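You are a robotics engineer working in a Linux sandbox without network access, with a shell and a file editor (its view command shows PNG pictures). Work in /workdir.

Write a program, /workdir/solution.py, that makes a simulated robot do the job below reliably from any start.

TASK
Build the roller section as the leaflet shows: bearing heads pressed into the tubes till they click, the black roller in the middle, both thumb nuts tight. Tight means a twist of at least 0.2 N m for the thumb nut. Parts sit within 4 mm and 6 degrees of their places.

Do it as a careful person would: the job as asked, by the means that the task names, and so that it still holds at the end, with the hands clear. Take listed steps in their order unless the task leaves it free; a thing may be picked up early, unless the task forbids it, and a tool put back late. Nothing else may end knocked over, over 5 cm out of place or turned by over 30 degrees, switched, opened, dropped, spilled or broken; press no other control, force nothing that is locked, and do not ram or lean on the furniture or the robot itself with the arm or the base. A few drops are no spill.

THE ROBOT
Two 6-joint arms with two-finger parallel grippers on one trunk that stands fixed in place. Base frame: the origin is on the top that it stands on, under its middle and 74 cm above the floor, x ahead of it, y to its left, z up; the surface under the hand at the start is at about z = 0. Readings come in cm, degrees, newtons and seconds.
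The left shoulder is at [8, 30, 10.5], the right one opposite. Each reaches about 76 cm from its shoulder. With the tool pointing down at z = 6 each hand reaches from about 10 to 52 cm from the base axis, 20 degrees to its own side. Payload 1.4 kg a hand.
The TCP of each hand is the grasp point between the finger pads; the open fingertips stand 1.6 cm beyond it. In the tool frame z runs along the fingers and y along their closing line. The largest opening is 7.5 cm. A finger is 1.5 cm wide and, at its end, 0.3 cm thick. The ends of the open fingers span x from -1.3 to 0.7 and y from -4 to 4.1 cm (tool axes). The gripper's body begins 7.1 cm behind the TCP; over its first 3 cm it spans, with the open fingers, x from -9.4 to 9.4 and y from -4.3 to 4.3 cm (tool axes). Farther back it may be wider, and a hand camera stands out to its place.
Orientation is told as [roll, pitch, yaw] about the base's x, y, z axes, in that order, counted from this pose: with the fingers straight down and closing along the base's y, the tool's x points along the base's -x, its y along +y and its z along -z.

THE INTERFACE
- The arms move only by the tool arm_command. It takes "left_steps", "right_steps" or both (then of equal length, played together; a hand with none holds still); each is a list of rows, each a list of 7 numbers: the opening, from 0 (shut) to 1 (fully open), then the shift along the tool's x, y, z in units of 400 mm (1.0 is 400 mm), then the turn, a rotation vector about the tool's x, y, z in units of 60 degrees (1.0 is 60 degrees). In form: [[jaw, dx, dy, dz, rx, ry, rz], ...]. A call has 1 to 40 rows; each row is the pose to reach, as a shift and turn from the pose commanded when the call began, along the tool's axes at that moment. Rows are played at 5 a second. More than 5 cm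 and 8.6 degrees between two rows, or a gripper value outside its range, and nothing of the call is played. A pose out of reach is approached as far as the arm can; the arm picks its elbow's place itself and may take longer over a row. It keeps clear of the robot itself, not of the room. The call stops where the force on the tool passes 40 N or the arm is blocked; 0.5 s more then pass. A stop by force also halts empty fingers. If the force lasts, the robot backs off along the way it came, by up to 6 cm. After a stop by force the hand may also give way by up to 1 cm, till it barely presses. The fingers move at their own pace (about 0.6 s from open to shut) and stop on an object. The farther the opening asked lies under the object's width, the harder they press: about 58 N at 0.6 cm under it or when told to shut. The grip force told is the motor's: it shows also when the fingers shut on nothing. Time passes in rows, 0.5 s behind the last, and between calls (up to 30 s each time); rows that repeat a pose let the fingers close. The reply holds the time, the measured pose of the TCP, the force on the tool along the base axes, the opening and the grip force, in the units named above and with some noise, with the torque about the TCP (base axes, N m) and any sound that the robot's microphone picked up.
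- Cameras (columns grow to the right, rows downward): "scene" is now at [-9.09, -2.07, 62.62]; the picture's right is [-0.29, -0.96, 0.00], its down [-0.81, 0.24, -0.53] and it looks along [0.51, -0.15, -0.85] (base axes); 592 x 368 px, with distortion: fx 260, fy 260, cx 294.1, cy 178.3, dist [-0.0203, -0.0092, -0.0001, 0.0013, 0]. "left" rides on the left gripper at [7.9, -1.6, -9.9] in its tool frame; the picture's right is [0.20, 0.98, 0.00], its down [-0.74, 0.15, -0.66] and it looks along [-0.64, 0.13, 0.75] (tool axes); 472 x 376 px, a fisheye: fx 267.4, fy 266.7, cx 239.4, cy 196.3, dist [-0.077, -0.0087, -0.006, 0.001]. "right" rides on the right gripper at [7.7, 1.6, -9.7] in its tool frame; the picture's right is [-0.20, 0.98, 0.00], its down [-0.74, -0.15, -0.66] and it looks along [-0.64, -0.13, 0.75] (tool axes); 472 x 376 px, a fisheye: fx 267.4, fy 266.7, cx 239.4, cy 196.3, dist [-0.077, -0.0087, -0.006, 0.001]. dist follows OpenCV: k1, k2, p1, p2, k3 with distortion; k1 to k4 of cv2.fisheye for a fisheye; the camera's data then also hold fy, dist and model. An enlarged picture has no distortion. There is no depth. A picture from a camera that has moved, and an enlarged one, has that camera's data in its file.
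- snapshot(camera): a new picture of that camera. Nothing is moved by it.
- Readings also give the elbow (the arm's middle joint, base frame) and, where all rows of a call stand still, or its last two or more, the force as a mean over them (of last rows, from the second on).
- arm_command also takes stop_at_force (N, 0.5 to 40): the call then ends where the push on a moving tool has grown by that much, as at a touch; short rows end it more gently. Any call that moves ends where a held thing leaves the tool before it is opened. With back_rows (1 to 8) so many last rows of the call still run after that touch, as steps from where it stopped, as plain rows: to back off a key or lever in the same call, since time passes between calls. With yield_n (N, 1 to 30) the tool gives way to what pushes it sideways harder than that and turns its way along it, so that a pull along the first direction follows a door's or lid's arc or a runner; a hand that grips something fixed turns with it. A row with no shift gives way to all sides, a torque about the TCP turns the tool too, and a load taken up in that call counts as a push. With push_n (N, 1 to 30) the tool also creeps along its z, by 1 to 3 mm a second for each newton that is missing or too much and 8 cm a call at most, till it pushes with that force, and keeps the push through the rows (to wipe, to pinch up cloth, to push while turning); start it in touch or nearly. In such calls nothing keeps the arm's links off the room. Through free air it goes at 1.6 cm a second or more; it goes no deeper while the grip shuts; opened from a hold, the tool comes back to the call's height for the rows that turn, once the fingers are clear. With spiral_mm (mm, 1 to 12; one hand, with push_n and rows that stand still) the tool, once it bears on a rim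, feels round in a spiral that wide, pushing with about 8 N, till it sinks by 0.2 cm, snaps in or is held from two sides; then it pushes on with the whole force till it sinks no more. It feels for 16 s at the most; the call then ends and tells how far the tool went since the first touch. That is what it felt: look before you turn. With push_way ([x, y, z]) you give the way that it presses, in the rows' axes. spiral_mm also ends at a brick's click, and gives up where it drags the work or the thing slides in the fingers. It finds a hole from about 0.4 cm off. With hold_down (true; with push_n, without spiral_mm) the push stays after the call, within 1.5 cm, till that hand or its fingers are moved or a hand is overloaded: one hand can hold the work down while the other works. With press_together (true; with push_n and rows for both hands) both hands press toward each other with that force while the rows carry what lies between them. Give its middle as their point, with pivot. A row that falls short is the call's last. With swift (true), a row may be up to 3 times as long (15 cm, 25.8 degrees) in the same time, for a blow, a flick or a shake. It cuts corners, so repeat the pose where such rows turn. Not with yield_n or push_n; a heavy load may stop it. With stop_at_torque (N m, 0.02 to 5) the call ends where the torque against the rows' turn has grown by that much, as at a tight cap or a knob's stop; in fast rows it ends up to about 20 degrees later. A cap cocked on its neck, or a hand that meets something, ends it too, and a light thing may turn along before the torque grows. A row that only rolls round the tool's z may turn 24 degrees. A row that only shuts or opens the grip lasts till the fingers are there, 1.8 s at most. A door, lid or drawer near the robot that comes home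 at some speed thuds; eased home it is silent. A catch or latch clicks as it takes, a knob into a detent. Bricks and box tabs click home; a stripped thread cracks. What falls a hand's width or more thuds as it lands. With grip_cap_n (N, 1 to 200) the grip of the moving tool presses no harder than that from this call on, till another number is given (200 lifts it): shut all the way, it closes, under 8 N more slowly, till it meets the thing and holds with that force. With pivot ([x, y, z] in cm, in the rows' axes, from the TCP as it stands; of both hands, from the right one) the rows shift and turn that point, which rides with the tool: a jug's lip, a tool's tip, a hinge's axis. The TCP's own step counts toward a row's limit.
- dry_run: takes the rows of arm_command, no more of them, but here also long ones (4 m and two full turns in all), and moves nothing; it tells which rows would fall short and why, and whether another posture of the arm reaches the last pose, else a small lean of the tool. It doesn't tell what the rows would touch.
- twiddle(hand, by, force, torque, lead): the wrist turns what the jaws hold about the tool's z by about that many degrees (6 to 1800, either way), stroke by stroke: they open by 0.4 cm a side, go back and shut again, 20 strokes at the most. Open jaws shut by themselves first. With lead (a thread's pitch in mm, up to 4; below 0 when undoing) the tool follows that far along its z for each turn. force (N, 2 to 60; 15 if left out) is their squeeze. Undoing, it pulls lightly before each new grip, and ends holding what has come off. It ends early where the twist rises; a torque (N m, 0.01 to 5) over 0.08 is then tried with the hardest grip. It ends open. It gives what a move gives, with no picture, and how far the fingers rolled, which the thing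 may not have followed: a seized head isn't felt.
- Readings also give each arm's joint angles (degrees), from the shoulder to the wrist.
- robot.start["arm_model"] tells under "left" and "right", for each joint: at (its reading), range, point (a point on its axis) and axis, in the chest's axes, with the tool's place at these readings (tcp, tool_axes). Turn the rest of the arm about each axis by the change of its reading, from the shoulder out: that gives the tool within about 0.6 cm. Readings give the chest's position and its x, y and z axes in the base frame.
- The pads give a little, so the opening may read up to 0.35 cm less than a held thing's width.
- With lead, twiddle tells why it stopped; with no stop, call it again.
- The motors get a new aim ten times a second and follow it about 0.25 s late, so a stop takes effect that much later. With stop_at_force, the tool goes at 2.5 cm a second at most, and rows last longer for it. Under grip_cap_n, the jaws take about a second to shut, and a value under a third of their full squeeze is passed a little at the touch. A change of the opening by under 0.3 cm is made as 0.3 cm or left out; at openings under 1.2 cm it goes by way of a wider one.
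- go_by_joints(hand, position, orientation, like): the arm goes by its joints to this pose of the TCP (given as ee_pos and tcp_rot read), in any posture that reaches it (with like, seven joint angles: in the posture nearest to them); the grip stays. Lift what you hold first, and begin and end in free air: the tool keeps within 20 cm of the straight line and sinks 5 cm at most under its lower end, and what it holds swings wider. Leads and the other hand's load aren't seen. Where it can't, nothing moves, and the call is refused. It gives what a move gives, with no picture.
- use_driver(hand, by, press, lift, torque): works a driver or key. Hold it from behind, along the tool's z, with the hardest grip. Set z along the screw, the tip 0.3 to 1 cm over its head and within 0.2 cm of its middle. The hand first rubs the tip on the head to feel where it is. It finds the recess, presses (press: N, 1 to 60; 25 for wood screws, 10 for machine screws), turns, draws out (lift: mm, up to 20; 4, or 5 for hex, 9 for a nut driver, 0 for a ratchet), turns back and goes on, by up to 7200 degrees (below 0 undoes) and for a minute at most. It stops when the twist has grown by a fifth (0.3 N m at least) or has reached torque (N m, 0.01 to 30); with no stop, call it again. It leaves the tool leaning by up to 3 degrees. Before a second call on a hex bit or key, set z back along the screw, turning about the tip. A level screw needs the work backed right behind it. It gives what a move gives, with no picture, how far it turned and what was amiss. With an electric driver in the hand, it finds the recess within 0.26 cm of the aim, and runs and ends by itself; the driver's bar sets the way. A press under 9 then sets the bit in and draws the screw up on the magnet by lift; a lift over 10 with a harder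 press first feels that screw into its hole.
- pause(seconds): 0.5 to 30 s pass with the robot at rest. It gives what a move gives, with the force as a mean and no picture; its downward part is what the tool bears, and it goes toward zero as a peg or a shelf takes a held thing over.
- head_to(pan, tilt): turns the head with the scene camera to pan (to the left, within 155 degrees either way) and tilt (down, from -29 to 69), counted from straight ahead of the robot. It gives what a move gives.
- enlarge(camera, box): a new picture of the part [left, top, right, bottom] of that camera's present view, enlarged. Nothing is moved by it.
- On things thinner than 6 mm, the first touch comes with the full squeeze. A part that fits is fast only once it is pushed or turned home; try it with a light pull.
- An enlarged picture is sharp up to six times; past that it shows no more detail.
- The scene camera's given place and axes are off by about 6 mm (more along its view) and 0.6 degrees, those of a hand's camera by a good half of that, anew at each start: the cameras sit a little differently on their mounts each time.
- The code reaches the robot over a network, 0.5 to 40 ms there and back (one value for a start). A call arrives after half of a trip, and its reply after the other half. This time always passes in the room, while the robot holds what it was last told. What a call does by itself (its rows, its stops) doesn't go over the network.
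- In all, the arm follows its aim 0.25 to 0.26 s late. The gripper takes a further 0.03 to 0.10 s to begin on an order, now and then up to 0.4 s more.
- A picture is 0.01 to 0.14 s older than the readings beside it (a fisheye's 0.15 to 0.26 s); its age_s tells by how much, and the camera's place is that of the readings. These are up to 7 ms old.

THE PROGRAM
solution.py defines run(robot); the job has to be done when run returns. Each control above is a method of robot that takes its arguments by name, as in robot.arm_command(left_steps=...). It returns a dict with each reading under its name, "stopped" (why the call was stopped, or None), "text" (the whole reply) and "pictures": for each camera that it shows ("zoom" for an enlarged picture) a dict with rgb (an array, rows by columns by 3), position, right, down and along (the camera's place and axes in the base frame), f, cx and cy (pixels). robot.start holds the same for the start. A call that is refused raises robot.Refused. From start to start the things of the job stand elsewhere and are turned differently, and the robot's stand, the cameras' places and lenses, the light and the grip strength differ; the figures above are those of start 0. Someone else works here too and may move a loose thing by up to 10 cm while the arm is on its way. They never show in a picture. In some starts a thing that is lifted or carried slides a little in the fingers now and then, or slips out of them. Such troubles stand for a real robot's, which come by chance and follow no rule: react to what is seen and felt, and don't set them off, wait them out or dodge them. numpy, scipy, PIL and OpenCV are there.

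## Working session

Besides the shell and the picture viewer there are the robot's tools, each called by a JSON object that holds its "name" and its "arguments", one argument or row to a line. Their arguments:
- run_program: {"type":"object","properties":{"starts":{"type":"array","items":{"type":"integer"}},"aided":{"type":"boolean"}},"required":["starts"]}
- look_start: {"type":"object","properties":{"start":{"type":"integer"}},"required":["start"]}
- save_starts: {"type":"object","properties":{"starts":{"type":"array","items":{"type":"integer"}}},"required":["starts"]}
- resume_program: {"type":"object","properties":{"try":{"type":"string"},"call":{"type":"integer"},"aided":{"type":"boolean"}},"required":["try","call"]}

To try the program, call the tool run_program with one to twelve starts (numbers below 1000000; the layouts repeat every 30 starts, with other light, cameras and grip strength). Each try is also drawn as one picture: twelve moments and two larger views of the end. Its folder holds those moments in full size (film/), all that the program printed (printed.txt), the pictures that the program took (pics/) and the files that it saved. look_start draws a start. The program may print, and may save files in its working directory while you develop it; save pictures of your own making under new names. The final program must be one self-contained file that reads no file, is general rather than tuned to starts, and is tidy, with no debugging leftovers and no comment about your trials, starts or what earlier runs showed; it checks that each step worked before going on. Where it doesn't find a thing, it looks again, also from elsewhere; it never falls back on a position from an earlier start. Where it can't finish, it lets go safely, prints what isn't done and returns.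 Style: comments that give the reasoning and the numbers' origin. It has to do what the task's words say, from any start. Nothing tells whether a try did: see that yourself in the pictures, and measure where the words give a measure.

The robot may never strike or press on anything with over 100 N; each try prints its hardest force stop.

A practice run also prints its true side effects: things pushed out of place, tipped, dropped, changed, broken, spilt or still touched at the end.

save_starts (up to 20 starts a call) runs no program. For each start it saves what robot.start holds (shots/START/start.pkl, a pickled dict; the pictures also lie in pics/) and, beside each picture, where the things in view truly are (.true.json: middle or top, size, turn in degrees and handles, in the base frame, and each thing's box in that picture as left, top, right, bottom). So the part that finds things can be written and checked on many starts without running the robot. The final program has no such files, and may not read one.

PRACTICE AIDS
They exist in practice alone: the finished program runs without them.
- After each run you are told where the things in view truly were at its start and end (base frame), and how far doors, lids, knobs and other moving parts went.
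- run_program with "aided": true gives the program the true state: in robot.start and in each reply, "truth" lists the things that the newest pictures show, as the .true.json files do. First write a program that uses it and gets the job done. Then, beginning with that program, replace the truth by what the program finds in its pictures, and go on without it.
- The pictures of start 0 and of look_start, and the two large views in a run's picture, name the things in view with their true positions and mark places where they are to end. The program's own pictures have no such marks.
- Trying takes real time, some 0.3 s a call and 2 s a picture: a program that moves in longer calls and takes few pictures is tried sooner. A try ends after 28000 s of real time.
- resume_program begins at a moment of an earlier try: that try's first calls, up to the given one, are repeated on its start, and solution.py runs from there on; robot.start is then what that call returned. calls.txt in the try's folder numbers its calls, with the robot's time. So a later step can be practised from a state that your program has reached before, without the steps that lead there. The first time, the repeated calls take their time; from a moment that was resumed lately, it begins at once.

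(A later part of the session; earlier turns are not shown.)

```bash
cd /workdir; cat src/p8*.py
```

```text
# ---------------------------------------------------------------- picking and placing

STAND_OFF = 5       # a hand stops this far before a grasp, looks, and then comes straight
LEEWAY = 1.2        # the fingers open at least this much wider than a thing
PAD_GIVE = .15      # the opening reads about this much less than a held thing's width
PADS_MIDDLE = .05   # the open fingers' ends span y from -4 to 4.1
LIFT = STUD_TOP - WALL_TOP + .5     # frees a part even from a stud
DEAD_END = 25       # the cost of a rest from which no grasp leads on at once; it may still be a step on the way


def backed(tool, by):
    return tool @ pose(-by * Z)


def squared(shape, grip):
    """A thing's pose in the tool frame once the pads have turned it flat against them and centred it."""
    facing = np.round(grip[1, :3]) if shape is GUIDE else unit(grip[1, :3] * (X + Y))
    grip = pose(turn=np.cross(grip[:3, :3] @ facing, Y)) @ grip
    return shifted(grip, (PADS_MIDDLE - grip[1, 3]) * Y)


def strain(q, slack):
    """How awkward postures are: best are joints in mid range and an elbow that is not stretched."""
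    cost = (4 * np.maximum(1 - slack / (15 * DEG), 0) + (q[..., 4] / .9) ** 2 + (q[..., 5] / 2.2) ** 2
            + np.maximum(-q[..., 2] / .3 - 1.5, 0))
    return np.where(slack > 4 * DEG, cost, np.inf)


class Goal:
    """Poses, any of which will do for a thing, and the arms that may bring it there from `lift` above.

    `drawback(arm, q, tools)` is a further cost of doing the work in some postures.
    """

    def __init__(self, poses, arms, lift, drawback=None, in_the_way=(), costs=0):
        self.poses, self.arms, self.lift = poses.reshape(-1, 4, 4), arms, lift
        self.drawback, self.in_the_way = drawback, list(in_the_way)
        self.costs = np.broadcast_to(costs, poses.shape[:-2]).ravel()


class Hands(Cell):
    """Getting things into a hand with a grasp that suits what is to be done, and putting them down."""

    def rate(self, arm, thing, goal, grasps=None, spare=.1):
        """For each grasp, the cost of the best of the goal's poses that leaves the hand room to spare, and that pose."""
        grasps = grasps or thing.kind.grasps
        tools = goal.poses[:, None] @ grasps.poses
        q = arm.true.backward(tools)
        costs = np.full(q.shape[:2], np.inf)
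        rows, columns = np.nonzero(arm.true.slack(q) > 4 * DEG)
        if len(rows):
            tools, q = tools[rows, columns], q[rows, columns]
            back, above = (arm.true.backward(T) for T in (backed(tools, STAND_OFF), shifted(tools, goal.lift * Z)))
            cost = strain(q, np.min([arm.true.slack(each) for each in (q, back, above)], 0)) + goal.costs[rows]
            cost += arm.dislike(q) + (goal.drawback(arm, q, tools) if goal.drawback else 0)
            best = np.argsort(cost)[:min(3500, np.isfinite(cost).sum())]
            obstacles = self.surroundings(arm.held, thing) + goal.in_the_way
            least_room = spare - min(.15 * self.setbacks, .6)   # a finger that brushes something is better than giving up
            for width in set(grasps.widths):
                some, room = best[grasps.widths[columns[best]] == width], 1.2
                for postures, wider in ((q, LEEWAY), (back, LEEWAY), (q, 0)):
                    room = np.minimum(room, arm.room(postures[some], obstacles, width + wider, far=1.2))
                    some, room = some[room > least_room], room[room > least_room]
                costs[rows[some], columns[some]] = cost[some] + 3 * (1.2 - room) ** 2
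        return costs.min(0) + grasps.costs, goal.poses[costs.argmin(0)]

    def rate_held(self, arm, goal):
        grasp = Grasps([inverse(arm.grip)], [arm.held_width + PAD_GIVE], [0])
        costs, poses = self.rate(arm, arm.held, goal, grasp)
        return costs[0], poses[0]

    def lying(self, thing, T=None):
        return Goal((thing.T if T is None else T) @ thing.kind.turns, self.arms, 3)

    def move(self, arm, tool):
        self.travel(arm, arm.true.backward(tool))

    # Looking closely.

    def locate(self, view, thing, cov):
        """Correct a thing's pose by a hand's view, if that shows it; a round thing keeps its turn about its axis."""
        sight = self.sight(view, thing, cov)
        twins = [other for other in self.all_of(thing.shape) if other is not thing]
        if not sight.clear or any(norm(twin.T[:3, 3] - sight.T[:3, 3]) < 1.5 for twin in twins):
            return False
        thing.T = sight.T if thing.shape is GUIDE else nearest_turn(sight.T, thing.T)
        holder = self.holder(thing)
        if holder:
            holder.grip = inverse(holder.tool()) @ thing.T
        return True

    def check_grip(self, arm, view=None):
        """See how a thing sits in the fingers: square to the pads, but perhaps slid or turned between them."""
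        thing = arm.held
        if arm.has_lost():
            raise Setback(f'the {thing.name} has left the fingers')
        arm.grip, lever = squared(thing.shape, arm.grip), np.eye(6)
        thing.T = arm.tool() @ arm.grip
        lever[:3, 3:] = np.cross(np.eye(3), arm.tool()[:3, 3] - thing.T[:3, 3])     # it turns about the pads
        self.locate(view or self.close_up(arm, thing.skin()), thing,
                    lever @ spread((.5, .08, .5), (.7, 8, .7), arm.tool()) @ lever.T)

    def find_again(self, thing):
        """Look from above for a thing that is not where it was; someone may have moved it by 10 cm."""
        self.lose(thing)
        found = self.look_around(thing.shape, [thing.middle()])
        if not found:
            self.decoys.append(thing)
            raise Setback(f'the {thing.name} is not where it was seen')
        self.things[self.things.index(found)], thing.T = thing, found.T

    def in_stock(self, *shapes):
        """The known parts of some shapes; if there are none, all of the top is searched."""
        for shape in shapes:
            if not self.all_of(*shapes) and shape in self.missing:
                for arm in self.arms:
                    self.free(arm)
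                self.take_stock()
                if not self.all_of(shape) and not self.look_around(shape, LOOKOUTS):
                    self.decoys = []        # one of them may have been the real thing after all
                    self.find_missing(self.survey(), [shape], SURE - .2)
        if not self.all_of(*shapes):
            raise Setback(f'no {KINDS[shapes[0]].name} is in sight')
        return self.all_of(*shapes)

    # Single moves.

    def widest(self, arm, tool, width, thing):
        """The widest opening that leaves the fingers room."""
        q, obstacles = arm.true.backward(tool[None]), self.obstacles(arm, thing)
        openings = np.minimum(width + np.array([2.4, 1.8, LEEWAY]), OPEN)
        return openings[np.argmax([arm.room(q, obstacles, opening, far=.6)[0] for opening in openings])]

    def take(self, arm, thing, grasp, width):
        """From the stand-off, close the fingers on a thing."""
        tool = thing.T @ grasp
        arm.opening = self.widest(arm, tool, width, thing)
        arm.slide(backed(tool, 2.8))
        arm.settle(backed(tool, 2.8), within=.25, tries=2)
        arm.slide(tool, .15)
        arm.settle(tool, within=.15, tries=3, upright=1)
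        arm.jaws(0)
        note('  took', thing.name, arm.width(), width, gap(arm.tool(), tool)[:3])
        if abs(arm.width() + PAD_GIVE - width) > .4:
            self.let_go(arm, thing, width)
            raise arm.failure(f'the fingers missed the {thing.name}')
        arm.held, arm.held_width, arm.grip = thing, arm.width(), squared(thing.shape, inverse(arm.tool()) @ thing.T)

    def let_go(self, arm, thing, width=None):
        """Open and draw back along the fingers."""
        arm.held = None
        arm.relax()
        arm.jaws(self.widest(arm, arm.tool(), width or arm.held_width + PAD_GIVE, thing))
        arm.draw_off(-STAND_OFF * arm.tool()[:3, 2])

    def pick(self, arm, thing, uses):
        """Pick a thing up with the grasp that is best now and, by the costs `uses`, later.

        If it lies too far from where it was thought to be, the hand stays empty and its pose is corrected.
        """
        costs, poses = self.rate(arm, thing, self.lying(thing))
        best = np.argmin(costs + uses)
        grasp = thing.kind.grasps.only([best])
        thing.T = planned = poses[best]
        note('pick', arm.hand, thing.name, thing.middle(), costs[best], uses[best], grasp.poses[0][:3, 3], grasp.poses[0][:3, 2])
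        arm.opening = min(grasp.widths[0] + 3.5, OPEN)
        self.move(arm, backed(planned @ grasp.poses[0], STAND_OFF))
        large = thing.shape.size > 10       # a survey tells the turn of a large thing well, but not where it ends
        if not self.locate(self.close_up(arm, thing.skin()), thing,
                           spread((.7, .7, 1.3), 4, thing.T) if large else spread(.7, 10)):
            return self.find_again(thing)
        moved = norm(thing.skin() - carry(planned, thing.shape.skin)).max()
        if moved < .5 or moved < 2 and self.rate(arm, thing, Goal(thing.T, [arm], 3), grasp)[0][0] < costs[best] + 2.5:
            self.take(arm, thing, grasp.poses[0], grasp.widths[0])
            arm.draw_off(LIFT * Z, .15)
            self.check_grip(arm)

    def hover(self, arm, goal):
        """Carry what a hand holds to above the goal's best pose, and return that pose."""
        cost, T = self.rate_held(arm, goal)
        if np.isinf(cost):
            raise Setback(f'the {arm.held.name} cannot be set down as it is held')
        note('hover', arm.hand, arm.held.name, cost, T[:3, 3], T[:3, 2], (T @ inverse(arm.grip))[:3, 2])
        self.move(arm, shifted(T, goal.lift * Z) @ inverse(arm.grip))
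        return T

    def lower(self, arm, goal):
        """Set what a hand holds down on the top or in a cradle, and keep hold of it."""
        T = self.hover(arm, goal)
        self.check_grip(arm)
        ends = carry(arm.grip, arm.held.shape.ends)
        arm.slide(shifted(T, 1.2 * Z) @ inverse(arm.grip), .15)
        arm.settle(shifted(T, .8 * Z) @ inverse(arm.grip), ends, within=.2, tries=3)
        arm.slide(shifted(T, -.25 * Z) @ inverse(arm.grip), .1)       # the top's height is known to about that

    def put_down(self, arm, goal):
        self.lower(arm, goal)
        self.let_go(arm, arm.held)

    def plan_meeting(self, giver, taker, uses):
        """The giver's posture, and the taker's grasp and width, for passing a thing over; None if there is none."""
        thing = giver.held
        grasps, turns = thing.kind.grasps, thing.kind.turns
        choices = RANDOM.permutation(np.argwhere(np.tile(np.isfinite(uses), (len(turns), 1))))[:900]
        holds, widths = turns[choices[:, 0]] @ grasps.poses[choices[:, 1]], grasps.widths[choices[:, 1]]
        fist, room = Cloud(giver.true.hand_balls(giver.width() + LEEWAY / 2)), np.ones(len(holds))
        for i, (hold, width) in enumerate(zip(holds, widths)):
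            balls = taker.true.hand_balls(width + LEEWAY / 2)
            room[i] = min((fist.distance(carry(giver.grip @ hold, balls[:, :3])) - balls[:, 3]).min(), 1)
        costs = uses[choices[:, 1]] + 4 * (1 - room) ** 2
        keep = np.flatnonzero(room > .25)[np.argsort(costs[room > .25])][:200]
        # The hands meet between the arms, high enough to be clear of all that stands on the top.
        first = RANDOM.uniform(*(giver.true.limits + (15 * DEG, -15 * DEG)).T, (150000, 6))
        tools = giver.true.forward(first)
        near = (np.abs(tools[:, :3, 3] - (27, 0, 19)) < (10, 10, 4)).all(1) & (tools[:, 2, 2] < .2)
        first, tools = first[near][:500], tools[near][:500]
        second = taker.true.backward(tools[:, None] @ giver.grip @ holds[keep])
        total = strain(first, giver.true.slack(first))[:, None] + strain(second, taker.true.slack(second)) + costs[keep]
        obstacles = self.surroundings(thing)
        for i, j in zip(*np.unravel_index(np.argsort(total, None)[:min(150, np.isfinite(total).sum())], total.shape)):
            mine, theirs = (np.array([q, arm.true.backward(backed(arm.true.forward(q), STAND_OFF))])
                            for arm, q in ((giver, first[i]), (taker, second[i, j])))
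            links = giver.limbs(first[i], 0)[1:]
            if (min(giver.true.slack(mine).min(), taker.true.slack(theirs).min()) > 8 * DEG
                    and giver.room(mine, obstacles, None, thing.shape, giver.grip).min() > 2
                    and taker.room(theirs, obstacles + links, widths[keep[j]]).min() > 1.8):
                note('hand over', giver.hand, thing.name, total[i, j], room[keep[j]], first[i] / DEG, second[i, j] / DEG, holds[keep[j]][:3, 3], holds[keep[j]][:3, 2])
                return first[i], holds[keep[j]], widths[keep[j]]
        return None

    def hand_over(self, giver, uses):
        """Pass a thing to the other hand in the air, if that can take it with a grasp of finite `uses`."""
        thing, taker = giver.held, self.other(giver)
        meeting = self.plan_meeting(giver, taker, uses)
        if meeting is None:
            return False
        q, hold, width = meeting
        self.travel(giver, q)
        self.check_grip(giver)
        giver.busy, taker.opening = True, min(width + 3.5, OPEN)
        self.move(taker, backed(thing.T @ hold, STAND_OFF))
        self.locate(self.close_up(taker, thing.skin()), thing, spread(.4, 2))
        self.take(taker, thing, hold, width)
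        giver.busy, giver.held = False, None
        taker.push(0 * Z)       # it takes up the weight
        self.let_go(giver, thing)
        self.check_grip(taker)
        return True

    # Choosing the moves.

    def spots(self, radii, count, room=TUBE_RADIUS + 1):
        """Bare places on the top, best those at the given distances from the left and right arms' feet."""
        spots = self.bare[self.bare[:, 3] > room, :3]
        for thing in self.things + self.fixtures:
            if not self.holder(thing):
                spots = spots[thing.distance(spots + Z) > room]
        costs = sum((norm(spots - arm.true.foot[:3, 3]) - radius) ** 2 for arm, radius in zip(self.arms, radii))
        chosen = []
        for spot in spots[np.argsort(costs)]:
            if len(chosen) < count and all(norm(spot - other) > 3.5 for other in chosen):
                chosen.append(spot)
        return chosen

    def rests(self, thing, uses=None):
        """Where to put a thing down so that it can be picked up for a use, given by its costs by arm and grasp."""
        others = self.surroundings(thing)

        def vacant(T):
            skin = carry(T, thing.shape.skin)
            return all(other.distance(skin).min() > (-.4 if other in self.all_of(BOARD) else .8) for other in others)

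        places = [(resting(thing.shape, way, spot, 0), cost) for spot in self.spots((33, 33), 7)
                  for ways, cost in thing.kind.rests for way in ways]
        places = [(T, cost) for T, cost in places if vacant(T)]
        if thing.shape in STEEL + BLACK:
            for cradle in [board.T @ T for board in self.all_of(BOARD) for T in board.cradles]:
                for flip in FLIPS:
                    places += [(T, 0) for T in cradle @ flip @ pose(np.outer((0, -1.5, 1.5), Z)) if vacant(T)][:1]
        if not places:
            raise Setback(f'there is no place to put the {thing.name}')
        # It will lie a little off, so the next grasp is planned with more room.
        costs = [cost + min([DEAD_END] + [(self.rate(arm, thing, self.lying(thing, T), spare=.35)[0] + use).min()
                                          for arm, use in (uses or {}).items()]) for T, cost in places]
        return Goal(np.array([T for T, _ in places])[:, None] @ thing.kind.turns, self.arms, 3, costs=np.c_[costs])

    def free(self, arm):
        if arm.held:
            self.put_down(arm, self.rests(arm.held))

    def regrasp(self, holder, uses):
        """Bring a held thing nearer to a use, by way of the other hand or of the top."""
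        thing, other = holder.held, self.other(holder)
        rest = self.rests(thing, uses)
        cost = self.rate_held(holder, rest)[0]
        if other in uses and not other.held and cost > uses[other].min() + 12 and self.hand_over(holder, uses[other]):
            return
        if np.isfinite(cost):
            return self.put_down(holder, rest)
        self.free(other)
        if not self.hand_over(holder, self.rate(other, thing, rest)[0]):
            raise Setback(f'the {thing.name} cannot be turned')

    def fetch(self, thing, goal, pick=True):
        """Get a thing into a hand that can bring it to the goal, and return that arm.

        Without `pick` it is only made to lie so that one grasp serves both ends.
        """
        costs = {arm: self.rate(arm, thing, goal)[0] for arm in goal.arms}
        least = np.min(list(costs.values()))
        if np.isinf(least):
            raise Setback(f'no hand can bring the {thing.name} to its place')
        for limit in least + np.arange(3, 9, .5):       # the longer it takes, the poorer a grasp will do
            uses = {arm: np.where(cost < limit, cost, np.inf) for arm, cost in costs.items()}
            holder = self.holder(thing)
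            if holder:
                if holder in uses and self.rate_held(holder, goal)[0] < limit + 1:
                    return holder
                self.regrasp(holder, uses)
                continue
            picks = {arm: self.rate(arm, thing, self.lying(thing))[0] for arm in self.arms}
            if np.isinf(list(picks.values())).all():
                self.find_again(thing)      # seen from close by it may lie otherwise, or be something else
                raise Setback(f'no hand can get at the {thing.name}')
            if all(np.isinf(picks[arm] + use).all() for arm, use in uses.items()):
                rest = self.rests(thing, uses)
                if rest.costs.min() >= DEAD_END:
                    continue
                uses = {arm: np.minimum(self.rate(arm, thing, rest)[0], 40) for arm in self.arms}
            elif not pick:
                return None
            arm = min(uses, key=lambda arm: (picks[arm] + uses[arm]).min())
            if arm.held:
                self.free(arm)
            else:
                self.pick(arm, thing, uses[arm])
        raise Setback(f'the {thing.name} could not be fetched')

    def handiest(self, shape, goal):
        """The loose thing of a shape that is in a hand, or else easiest to bring to a goal."""
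        things = self.in_stock(shape)
        uses = {arm: np.minimum(self.rate(arm, things[0], goal)[0], 30) for arm in goal.arms}
        return min(things, key=lambda thing: -1 if self.holder(thing) else min(
            (self.rate(arm, thing, self.lying(thing))[0] + use).min() for arm, use in uses.items()))

    def withdraw(self):
        """After a setback, take the hands out of whatever they are in, the upper one first."""
        for arm in sorted(self.arms, key=lambda arm: -arm.tool()[2, 3]):
            arm.busy = arm.aim_sure = False
            if arm.held and arm.has_lost():
                self.lose(arm.held)
                arm.held = None
            arm.relax()
            with suppress(Setback):     # if one hand is stuck, the other may make room for it
                if arm.held:
                    arm.draw_off(LIFT * Z)
                elif arm.room(arm.q()[None], self.obstacles(arm))[0] < 2:
                    arm.jaws(max(arm.opening, arm.width() + LEEWAY * (arm.opening == 0)))
                    arm.draw_off(-STAND_OFF * arm.tool()[:3, 2])
```

```bash
cd /workdir; cat src/p9*.py
```

```text
# ---------------------------------------------------------------- the job

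ROLLER_HEIGHT = NOTCH_FLOOR + AXLE_RADIUS
GUIDE_TOP = WALL_TOP + 2 * GUIDE_HALF[0]
NUT_DROP = .6       # a nut slips this far over its stud's tip before the thread takes
# The leaflet's steps: each part with its seat in the frame. The roller farthest from the robot comes first.
STEPS = ([(name, shapes[2], pose((x * NOTCH_PITCH, 0, ROLLER_HEIGHT), 90 * DEG * X)) for name, shapes, x in (
             ('the first steel roller', STEEL, 1), ('the black roller', BLACK, 0), ('the second steel roller', STEEL, -1))]
         + [(f'the {name} guide', GUIDE, pose(side * STUD * Y + (GUIDE_TOP - GUIDE_HALF[0]) * Z, 90 * DEG * Y))
            for name, side in (('first', 1), ('second', -1))]
         + [(f'the {name} thumb nut', NUT, pose(side * STUD + GUIDE_TOP * Z)) for name, side in (('first', 1), ('second', -1))])
PRESSING_HAND = Shape([rod(2.6, (0, 6)), rod(4, (6, 12)), rod(7, (12, 30))], pitch=9)    # room kept over a tube
STUD_ROOM = Shape([rod(.9, (WALL_TOP, STUD_TOP + .3), at=side * STUD[:2]) for side in (1, -1)], pitch=9)
# Between the walls a roller's flanges have 0.55 cm of play to each side, but its hubs, of radius 1.2, only 0.1.
FLANGES_CLEAR, HUBS_CLEAR = (WALL_TOP + radius + .3 - ROLLER_HEIGHT for radius in (TUBE_RADIUS + .1, 1.2))
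# So one hub is dipped in well short of its wall and brought up against it; then the other one fits.
# Each stage is a shift along the axle, a height over the seat, and a tilt.
TILT_IN = np.array([(.45, HUBS_CLEAR, 0), (.45, 1.5, 4.5 * DEG), (-.5, 1.5, 4.5 * DEG), (-.5, .9, 0)])
FINGERTIPS = Grasps([spin(Y, (180 - lean) * DEG) @ pose(-1.6 * Z) for lean in range(-30, 31, 10)], [0] * 7, [0] * 7)
# Where a part does not go in at once, places round the first aim are tried, as far apart as a bevel catches.
AROUND = pose(np.vstack([np.zeros((2, 3)), .2 * circle(4), .35 * circle(6)]))
# A nut has to meet the tip within about 0.12 cm (x is along the line of sight); its second touch is beside the hole.
NUT_SEARCH = np.vstack([0 * X, .45 * Y, np.outer((0, .14, -.14, .28, -.28), X), .18 * circle(4), .3 * circle(6)])
TIGHT = .4          # N m; twice what is asked, since friction blurs the twist that is felt by about 0.1
STROKE_STEP, STROKE_OPENING = 4 * DEG, 4.6      # open, the fingers pass the knurl by 1 cm a side


def heads_in(tube):
    return (STEEL if tube.shape in STEEL else BLACK).index(tube.shape)


def off_upright(weight):
    return lambda arm, q, tools: weight * angle(tools[:, :3, 2], -Z)


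class Job(Hands):

    def __init__(self, robot):
        super().__init__(robot)
        self.done = 0

    # Putting a part into its seat, which is a pose in the frame of another thing, the base.

    def see_seat(self, arm, base, seat, points):
        """Where a hand's camera has a seat. One picture shows it and the held part, so the arm's errors drop out."""
        around = carry(base.T @ seat, points[:, None] + 2.6 * circle(8)).reshape(-1, 3)
        fixed = base is self.frame
        view = self.close_up(arm, np.vstack([arm.held.skin(), around]) if arm.held else around, 6 if fixed else .8)
        if arm.held:
            self.check_grip(arm, view)
        # The frame's place is known well; a wide search could take a held guide's edges for those of a wall.
        sight = self.sight(view, base, spread(.1, .2), .62) if fixed else self.sight(view, base, spread(.4, 1))
        if not (sight.clear or fixed and sight.edges > .35):    # the frame's pale inner edges hardly show in flat light
            raise arm.failure(f'the {base.name} is not where it should be')
        return (sight.T if fixed else nearest_turn(sight.T, base.T)) @ seat

    def line_up(self, arm, base, seat, points, height):
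        """Bring some points of the held part to a height over their places; returns the seat's pose."""
        for _ in range(3):
            T = self.see_seat(arm, base, seat, points)
            T = T if arm.held.shape is GUIDE else nearest_turn(T, arm.held.T)
            tool = shifted(T, height * Z) @ inverse(arm.grip)
            far = norm(gap(tool, arm.tool())[:3]) > .6
            if far:
                arm.slide(shifted(tool, .2 * Z), .1)
            arm.settle(tool, carry(arm.grip, points))
            if not far:
                break
        return T

    def descents(self, arm, base, seats, points, above, below):
        """Lower the held part toward one seat after the other, and tell each time how high its points stay."""
        for seat in seats:
            T = self.line_up(arm, base, seat, points, above)
            yield self.press_on(arm, shifted(T, below * Z), T, points)
            arm.slide(shifted(T, (above + .4) * Z) @ inverse(arm.grip), .1)

    def press_on(self, arm, way, seat, points):
        """Lower the held part slowly through poses, and see how high some points of it stay over their seat."""
        arm.slide(way @ inverse(arm.grip), .06)
        if way[..., 2, 3].min() < seat[2, 3]:       # the joints' friction alone could hold it up by 0.4 cm
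            arm.push(-4 * Z)
        self.check_grip(arm)
        note('  descent', arm.held.name, (carry(arm.held.T, points) - carry(seat, points)).ravel(), self.reply[arm.hand + '_contact_force'])
        return (carry(arm.held.T, points) - carry(seat, points))[:, 2]

    def insert(self, arm, seats, points, above, below):
        """Lower the held part till it is down; on an edge it would stay more than 1 cm higher."""
        if not any(heights.max() < max(below, 0) + .6 for heights in self.descents(arm, self.frame, seats, points, above, below)):
            raise arm.failure(f'the {arm.held.name} does not go into its place')

    # Bearing heads.

    def head_goal(self, mouth, limbs, *in_the_way):
        """The right hand's goal over a tube's mouth, while the left arm's limbs hold the tube."""
        def drawback(arm, q, tools):
            # The wrist is soft, so the push should pass close by its joints; 3 N m bend it by 17 degrees.
            load = norm(arm.true.torques(q, Z, 30 * Z)[:, 3:])
            # The rim's width in the picture tells its distance, so the left hand may hide neither side of it.
            eyes, rim = (tools @ arm.true.mount)[:, :3, 3] + PLUG * Z, carry(mouth, (TUBE_RADIUS + .5) * circle(12))
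            leeway = np.minimum(*(limb.leeway(eyes, rim) for limb in limbs[:2]))
            return load + 2 * np.maximum(load - 3, 0) ** 2 + 8 * np.maximum(.7 - leeway, 0) ** 2

        return Goal(mouth @ KINDS[HEAD].turns, [self.right], PLUG + .9, drawback, [*limbs, *in_the_way])

    def plan_press(self, tube):
        """Where the left hand is to stand a tube, open end up, so that the right one can press a head into it."""
        upright = pose((TUBE_END + AXLE_TOP) * Z) @ FLIPS[1:] if heads_in(tube) else pose(TUBE_END * Z) @ FLIPS
        plans = []
        for spot in self.spots((40, 32), 10):
            mouth = pose(spot + upright[0, :3, 3] + TUBE_END * Z)
            stand = Goal(shifted(upright, spot)[:, None] @ tube.kind.turns, [self.left], 2,
                         in_the_way=[Thing(PRESSING_HAND, mouth)])
            costs, poses = self.rate(self.left, tube, stand)
            best = costs.argmin()
            if np.isfinite(costs[best]):
                q = self.left.true.backward(poses[best] @ tube.kind.grasps.poses[best])
                press = self.head_goal(mouth, self.left.limbs(q, 2 * TUBE_RADIUS + .2), Thing(tube.shape, poses[best]))
                plans.append((costs[best] + self.rate(self.right, tube, press, KINDS[HEAD].grasps)[0].min(), stand, press))
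        if not any(np.isfinite(plan[0]) for plan in plans):
            raise Setback('there is no room to press')
        note('plans', np.array([plan[0] for plan in plans]), [plan[2].poses[0][:2, 3].tolist() for plan in plans])
        return min(plans, key=lambda plan: plan[0] + self.setbacks * RANDOM.random())[1:]

    def press_head(self, tube):
        left, right = self.arms
        self.in_stock(HEAD)
        stand, press = self.plan_press(tube)
        self.fetch(tube, stand, pick=False)
        head = self.handiest(HEAD, press)
        self.fetch(head, press)
        self.fetch(tube, stand)
        self.fetch(head, press)         # it was put aside if the tube needed both hands
        self.lower(left, stand)
        left.busy = True
        left.push(-3 * Z, left.grip[:3, 3])
        end = FLIPS[int(tube.T[2, 2] < 0)] @ pose(TUBE_END * Z)
        self.hover(right, self.head_goal(tube.T @ end, self.body(left)))
        # The plug's tapered end goes in freely; its last 0.4 cm need the push.
        if not any(height < .7 and self.click_home(right)
                   for height, in self.descents(right, tube, end @ AROUND[:6], -PLUG * Z[None], PLUG + .3, .2)):
            raise right.failure('the bearing head does not click home')
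        self.things.remove(head)
        tube.T = tube.T @ end @ pose(-TUBE_END * Z)
        tube.shape = (STEEL if tube.shape in STEEL else BLACK)[heads_in(tube) + 1]
        left.grip = inverse(left.tool()) @ tube.T
        self.let_go(right, tube)
        left.busy = False
        right.park()
        left.draw_off(2 * Z, .15)
        self.check_grip(left)
        checkpoint(self, 'pressed')

    def click_home(self, arm):
        """Push harder by steps till the click is heard, at about 22 N; the robot stops by itself at 40 N."""
        clicks = self.heard.count('snap')
        for force in (10, 18, 24, 29, 33, 37):
            stop = arm.push(-force * Z, arm.grip[:3, 3])
            note('  push', force, arm.held.T[:3, 3], self.reply[arm.hand + '_contact_force'], self.heard.count('snap') - clicks)
            if self.heard.count('snap') > clicks or stop:
                break
        return self.heard.count('snap') > clicks

    # Each of the next three leaves a part in its seat, still held, and returns the arm.

    def lay_roller(self, shape, seat):
        roller = max(self.in_stock(*(STEEL if shape in STEEL else BLACK)[::-1]),
                     key=lambda tube: (heads_in(tube), bool(self.holder(tube)), -tube.T[0, 3]))
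        while heads_in(roller) < 2:
            self.press_head(roller)
        goal = Goal((self.frame.T @ seat @ FLIPS)[:, None] @ roller.kind.turns, self.arms, FLANGES_CLEAR, off_upright(2),
                    [Thing(STUD_ROOM, self.frame.T)])
        arm = self.fetch(roller, goal)
        seat, ends = inverse(self.frame.T) @ self.hover(arm, goal), np.outer((-WALL_IN, WALL_IN), Z)
        self.line_up(arm, self.frame, seat, ends, FLANGES_CLEAR)
        for side, aim in zip((1, -1) * 3, AROUND @ seat):
            T = self.line_up(arm, self.frame, aim, ends, HUBS_CLEAR)
            axle = side * T[:3, 2]
            way = nudged(T, TILT_IN @ np.array([np.r_[axle, 0 * Z], np.r_[Z, 0 * Z], np.r_[0 * Z, np.cross(axle, Z)]]))
            # A hub on a wall stays 2.1 cm up. That is not pressed on: wedged aslant, the roller would lever a head out.
            if self.press_on(arm, way, T, ends).max() < 1.45 and self.press_on(arm, shifted(T, -.3 * Z), T, ends).max() < .6:
                return arm
            arm.slide(shifted(T, (HUBS_CLEAR + .4) * Z) @ inverse(arm.grip), .1)
        raise arm.failure(f'the {roller.name} does not go into its place')

    def clear_wall(self, outward):
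        """Push the rollers off a wall with shut fingertips; a hub that touches it would lie 0.1 cm under the guide."""
        for _, _, seat in STEPS[:3]:
            # The flange is touched midway between its rim and the hub's.
            flange = shifted(self.frame.T @ pose(seat[:3, 3] + 1.8 * Z), (TUBE_END + FLANGE) * outward)
            goal = Goal(shifted(flange, 1.6 * outward) @ ANY_TURN, self.arms, LIFT, off_upright(3))
            arm, costs, poses = min(((arm, *self.rate(arm, None, goal, FINGERTIPS)) for arm in self.arms),
                                    key=lambda plan: plan[1].min())
            if np.isinf(costs.min()):
                raise Setback('no hand can reach the end of a roller')
            tool = (poses @ FINGERTIPS.poses)[costs.argmin()]
            note('prod', arm.hand, costs.min(), tool[:3, 3], tool[:3, 2], tool[:3, 1] @ outward)
            arm.opening = 0
            self.move(arm, shifted(tool, LIFT * Z))
            arm.slide(tool, .2)
            arm.settle(tool, within=.2, tries=3, upright=1)
            arm.slide(shifted(tool, -1.5 * outward), .1)
            arm.push(-4 * outward, 1.6 * Z)       # a roller slides at about 3 N, the loaded frame at about 12
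            note('  prodded', gap(arm.tool(), tool)[:3], gap(arm.tool(), tool)[:3] @ outward, self.reply[arm.hand + '_contact_force'])
            arm.slide(shifted(tool, np.outer((0, LIFT), Z)), .2)

    def lay_guide(self, shape, seat):
        stud, outward = STUD * np.sign(seat[1, 3] * STUD[1]), np.sign(seat[1, 3]) * self.frame.T[:3, 1]
        self.in_stock(shape)
        if not any(arm.held for arm in self.arms):      # else it was done before the guide was taken up
            self.clear_wall(outward)

        def off_stud(arm, q, tools):        # held at the stud's hole, that hole is steered best
            return .3 * norm(tools[:, :2, 3] - carry(self.frame.T, stud[None])[0, :2])

        goal = Goal((self.frame.T @ seat @ FLIPS)[:, None] @ KINDS[shape].turns, self.arms, LIFT + .4, off_stud)
        arm = self.fetch(self.handiest(shape, goal), goal)
        seat = inverse(self.frame.T) @ self.hover(arm, goal)
        hole, pin = carry(inverse(seat), np.array([stud, stud * (-1, 1, 1)]) + WALL_TOP * Z)
        self.insert(arm, AROUND @ seat, np.array([hole, hole, hole, pin]), STUD_TOP - WALL_TOP + .3, PIN_TOP - WALL_TOP + .5)
        # On its stud it can only swing; a degree is 0.13 cm at the pin.
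        swings = pose(stud) @ spin(Z, np.array([0, 0, 1.5, -1.5, 3, -3]) * DEG) @ pose(-stud)
        self.insert(arm, swings @ seat, np.array([hole, pin]), PIN_TOP - WALL_TOP + .3, -.3)
        arm.push(4 * (outward - Z))     # the play of its holes takes it farther from the hubs
        return arm

    def lay_nut(self, shape, seat):
        """A picture tells where the stud is across the line of sight; along it, the nut feels for its small drop."""
        tip = self.frame.T @ shifted(seat, (STUD_TOP - GUIDE_TOP) * Z)
        goal = Goal(tip @ KINDS[shape].turns, self.arms, 1.6, off_upright(6))
        arm = self.fetch(self.handiest(shape, goal), goal)
        self.hover(arm, goal)
        nut = arm.held
        view = self.close_up(arm, np.vstack([nut.skin(), carry(tip, STUD_END.skin)]), .8)
        self.check_grip(arm, view)
        facing = spin(Z, np.arctan2(*(tip - view.T)[1::-1, 3]))
        sight = fit(view, STUD_END, tip, spread((.01, .15, .01), .1, facing), [nut])
        note('stud', sight.edges, sight.count, (sight.T - tip)[:3, 3] @ facing[:3, :3], unit((tip - view.T)[:3, 3]))
        tip = sight.T if sight.edges > .4 else tip
        top = STUD_TOP - .25        # the arm's height is true to about that; a touch on the tip tells it better
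        for offset in carry(facing, NUT_SEARCH):
            T = nearest_turn(shifted(tip, offset), nut.T)
            arm.slide(shifted(T, .55 * Z) @ inverse(arm.grip), .1)
            arm.settle(shifted(T, .35 * Z) @ inverse(arm.grip), arm.grip[None, :3, 3], within=.05)
            before = (nut.T - tip)[:3, 3] @ facing[:3, :3]
            self.press_on(arm, shifted(T, -(NUT_DROP + .3) * Z), T, nut.shape.ends)
            note('  touch', nut.T[2, 3], 'before', before, 'after', (nut.T - tip)[:3, 3] @ facing[:3, :3], true_error(nut))
            # Had it slid off beside the stud, it would be 1 cm off.
            if .6 * NUT_DROP < top - nut.T[2, 3] < 2 * NUT_DROP and norm((nut.T - tip)[:2, 3]) < .55:
                return arm
            top = max(top, nut.T[2, 3])
            arm.draw_off((STUD_TOP + .7 - nut.T[2, 3]) * Z, .1)
        raise arm.failure('the thumb nut does not go over its stud')

    # Tightening.

    def plan_strokes(self, nut, T, arms):
        """The arm and the tool poses of the longest clockwise stroke about a nut's seat.

        The fingers stand beside the wrist's axis, so all joints take part. Far out, the hand has to lean.
        """
        plans = []
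        for arm in arms:
            for lean in range(-30, 31, 5):
                # The fingertips stay 0.9 cm over the guide and reach the knurl all along the nut's way.
                hold = pose(1.25 * Z, (180 - lean) * DEG * Y) @ pose(-1.25 * Z)
                tools = T @ spin(-Z, np.arange(0, 4 * np.pi, STROKE_STEP)) @ hold
                q = arm.true.backward(tools)
                good = np.minimum(arm.true.slack(q), arm.true.slack(arm.true.backward(backed(tools, 3)))) > 4 * DEG
                good[1:] &= np.abs(np.diff(q, axis=0)).max(1) < 2 * STROKE_STEP
                good[good] = arm.room(q[good], self.surroundings(nut), STROKE_OPENING) > .3
                run = max(np.split(np.arange(len(good)), np.flatnonzero(~good)), key=len)[1:]
                merit = len(run) * STROKE_STEP - 3 * abs(lean) * DEG - .2 * arm.dislike(q[run]).max(initial=0)
                plans.append((merit if len(run) > 8 else -np.inf, arm, tools[run]))
        merit, arm, tools = max(plans, key=lambda plan: plan[0])
        if np.isinf(merit):
            raise Setback('no hand can turn the thumb nut')
        note('strokes', arm.hand, len(tools) * STROKE_STEP / DEG, angle(tools[0, :3, 2], -Z) / DEG, T[:3, 3])
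        return arm, tools

    def stroke(self, arm, path, drags):
        """Turn the held nut along a path till it is tight; `drags` gathers the twists felt while it runs free.

        The twist is the wrist's spring times its lag. On the guide it grows by only 0.013 N m a degree, so
        steps of 32 degrees, and of 8 once it grows, do not overshoot much.
        """
        at, twist = 0, TIGHT / 2
        while at < len(path) - 1 and twist < TIGHT:
            to = at + (2 if twist > TIGHT / 4 else 8)
            arm.follow(path[at:to + 1], force=-1.5 * Z)     # a light push lets the thread take
            felt = STIFFNESS[5] * (arm.aim[5] - arm.motors[5])
            at, twist = to, felt - np.median(drags)
            note('   twist', at, felt, twist, (arm.tool()[:3, 3] - arm.true.forward(path[min(at, len(path) - 1)])[:3, 3]))
            if twist < TIGHT / 4:
                drags.append(felt)
        return min(at, len(path) - 1), twist >= TIGHT

    def tighten(self, nut, seat):
        """Screw a nut down, stroke by stroke, till two grips in a row find it tight."""
        arm, tools = self.plan_strokes(nut, self.frame.T @ seat, self.arms)
        self.free(arm)
        arm.opening = STROKE_OPENING
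        self.move(arm, backed(tools[len(tools) // 2], 3))
        T = self.see_seat(arm, self.frame, seat, np.zeros((1, 3)))
        tools = self.plan_strokes(nut, T, [arm])[1]
        self.move(arm, backed(tools[0], 3))
        arm.slide(backed(tools[0], .3), .15)
        # The way back is a little higher, since a fast hand sags.
        path, way_back = arm.true.backward(tools), arm.true.backward(backed(tools, .3))
        drags, turned, tight = [STIFFNESS[5] * FRICTION[5] + .05] * 3, 0, 0
        while tight < 2:
            if turned > 2 * np.pi * 13:     # it needs 7 turns at most, at a pitch of 0.1 cm
                raise Setback('the thumb nut does not get tight')
            arm.settle(tools[0], within=.15, tries=2, upright=1)
            arm.jaws(0)
            if abs(arm.width() + PAD_GIVE - 2 * NUT_RADIUS) > .4:
                raise Setback('the fingers missed the thumb nut')
            at, stopped = self.stroke(arm, path, drags)
            turned, tight = turned + at * STROKE_STEP, tight + 1 if stopped else 0
            note('  stroke', turned / DEG, tight, np.median(drags), true_error(nut, self.frame.T @ seat), true_error(self.frame))
            arm.relax()
            arm.jaws(STROKE_OPENING)
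            arm.follow(np.vstack([arm.q(), way_back[at::-1]]), 1.6)
        arm.draw_off(-STAND_OFF * arm.tool()[:3, 2])
        nut.T = T
        if self.locate(self.close_up(arm, nut.skin(), 3), nut, spread(.3, 2)) and nut.T[2, 3] > T[2, 3] + .45:
            raise Setback('the thumb nut has jammed above the guide')

    # The whole.

    def seated(self, shape, seat):
        """The part that sits in a seat, if any; one that rests on an edge is 1.4 cm too high or more."""
        ends = carry(self.frame.T @ seat, shape.ends)
        return next((part for part in self.all_of(shape) if not self.holder(part)
                     and cdist(ends, carry(part.T, shape.ends)).min(1).max() < 1.2), None)

    def next_step(self):
        _, shape, seat = STEPS[self.done]
        part = self.seated(shape, seat)
        if not part:
            arm = {GUIDE: self.lay_guide, NUT: self.lay_nut}.get(shape, self.lay_roller)(shape, seat)
            part = arm.held
            self.let_go(arm, part)
            if not (self.locate(self.close_up(arm, part.skin(), 2), part, spread(.3, 2)) and self.seated(shape, seat)):
                raise Setback(f'the {part.name} has not stayed in its place')
        if shape is NUT:
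            checkpoint(self, 'nut on')
            self.tighten(part, seat)
        self.done += 1
        self.things.remove(part)
        self.frame.shape = Assembly([(FRAME, pose())] + [step[1:] for step in STEPS[:self.done]])
        checkpoint(self, f'done {self.done}')

    def build(self):
        """Each step, and each new try at one, begins with a fresh look; ten setbacks in a row end the work."""
        while self.done < len(STEPS) and self.setbacks < 10 and 'pop' not in self.heard:
            try:
                if self.setbacks:
                    self.withdraw()
                self.take_stock()
                for arm in self.arms:
                    if not arm.calibrated:
                        self.calibrate(arm)
                        checkpoint(self, 'calibrated')
                self.next_step()
                self.setbacks, self.left.shunned, self.right.shunned = 0, [], []
            except (Setback, ValueError) as setback:    # the latter comes of the NaN for a pose out of reach
                print(f'{STEPS[self.done][0]}: {setback}')
                note('SETBACK', setback)
                self.setbacks += 1

    def wind_up(self):
        """Put down what is held, and take the hands away."""
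        for attempt in range(4):
            try:
                if attempt or self.setbacks:
                    self.withdraw()
                for arm in self.arms:
                    if arm.held and attempt > 1:        # no good place is in reach: set it down where it is
                        arm.draw_off(-(arm.held.skin()[:, 2].min() - BOARD_TOP / 2) * Z)
                        self.let_go(arm, arm.held)
                    self.free(arm)
                return self.survey()
            except (Setback, ValueError) as setback:
                print(f'clearing up: {setback}')
        return None


def run(robot):
    job = Job(robot)
    job.build()
    view = job.wind_up()
    left = ['a bearing head that has popped out again'] * ('pop' in job.heard) + [step[0] for step in STEPS[job.done:]]
    if left:
        print('Not done:', ', '.join(left))
    elif view is None or np.isinf(job.drift(view, job.frame)):
        print('All steps were done, but the last look does not confirm the result.')
    else:
        print('The roller section is built.')
```

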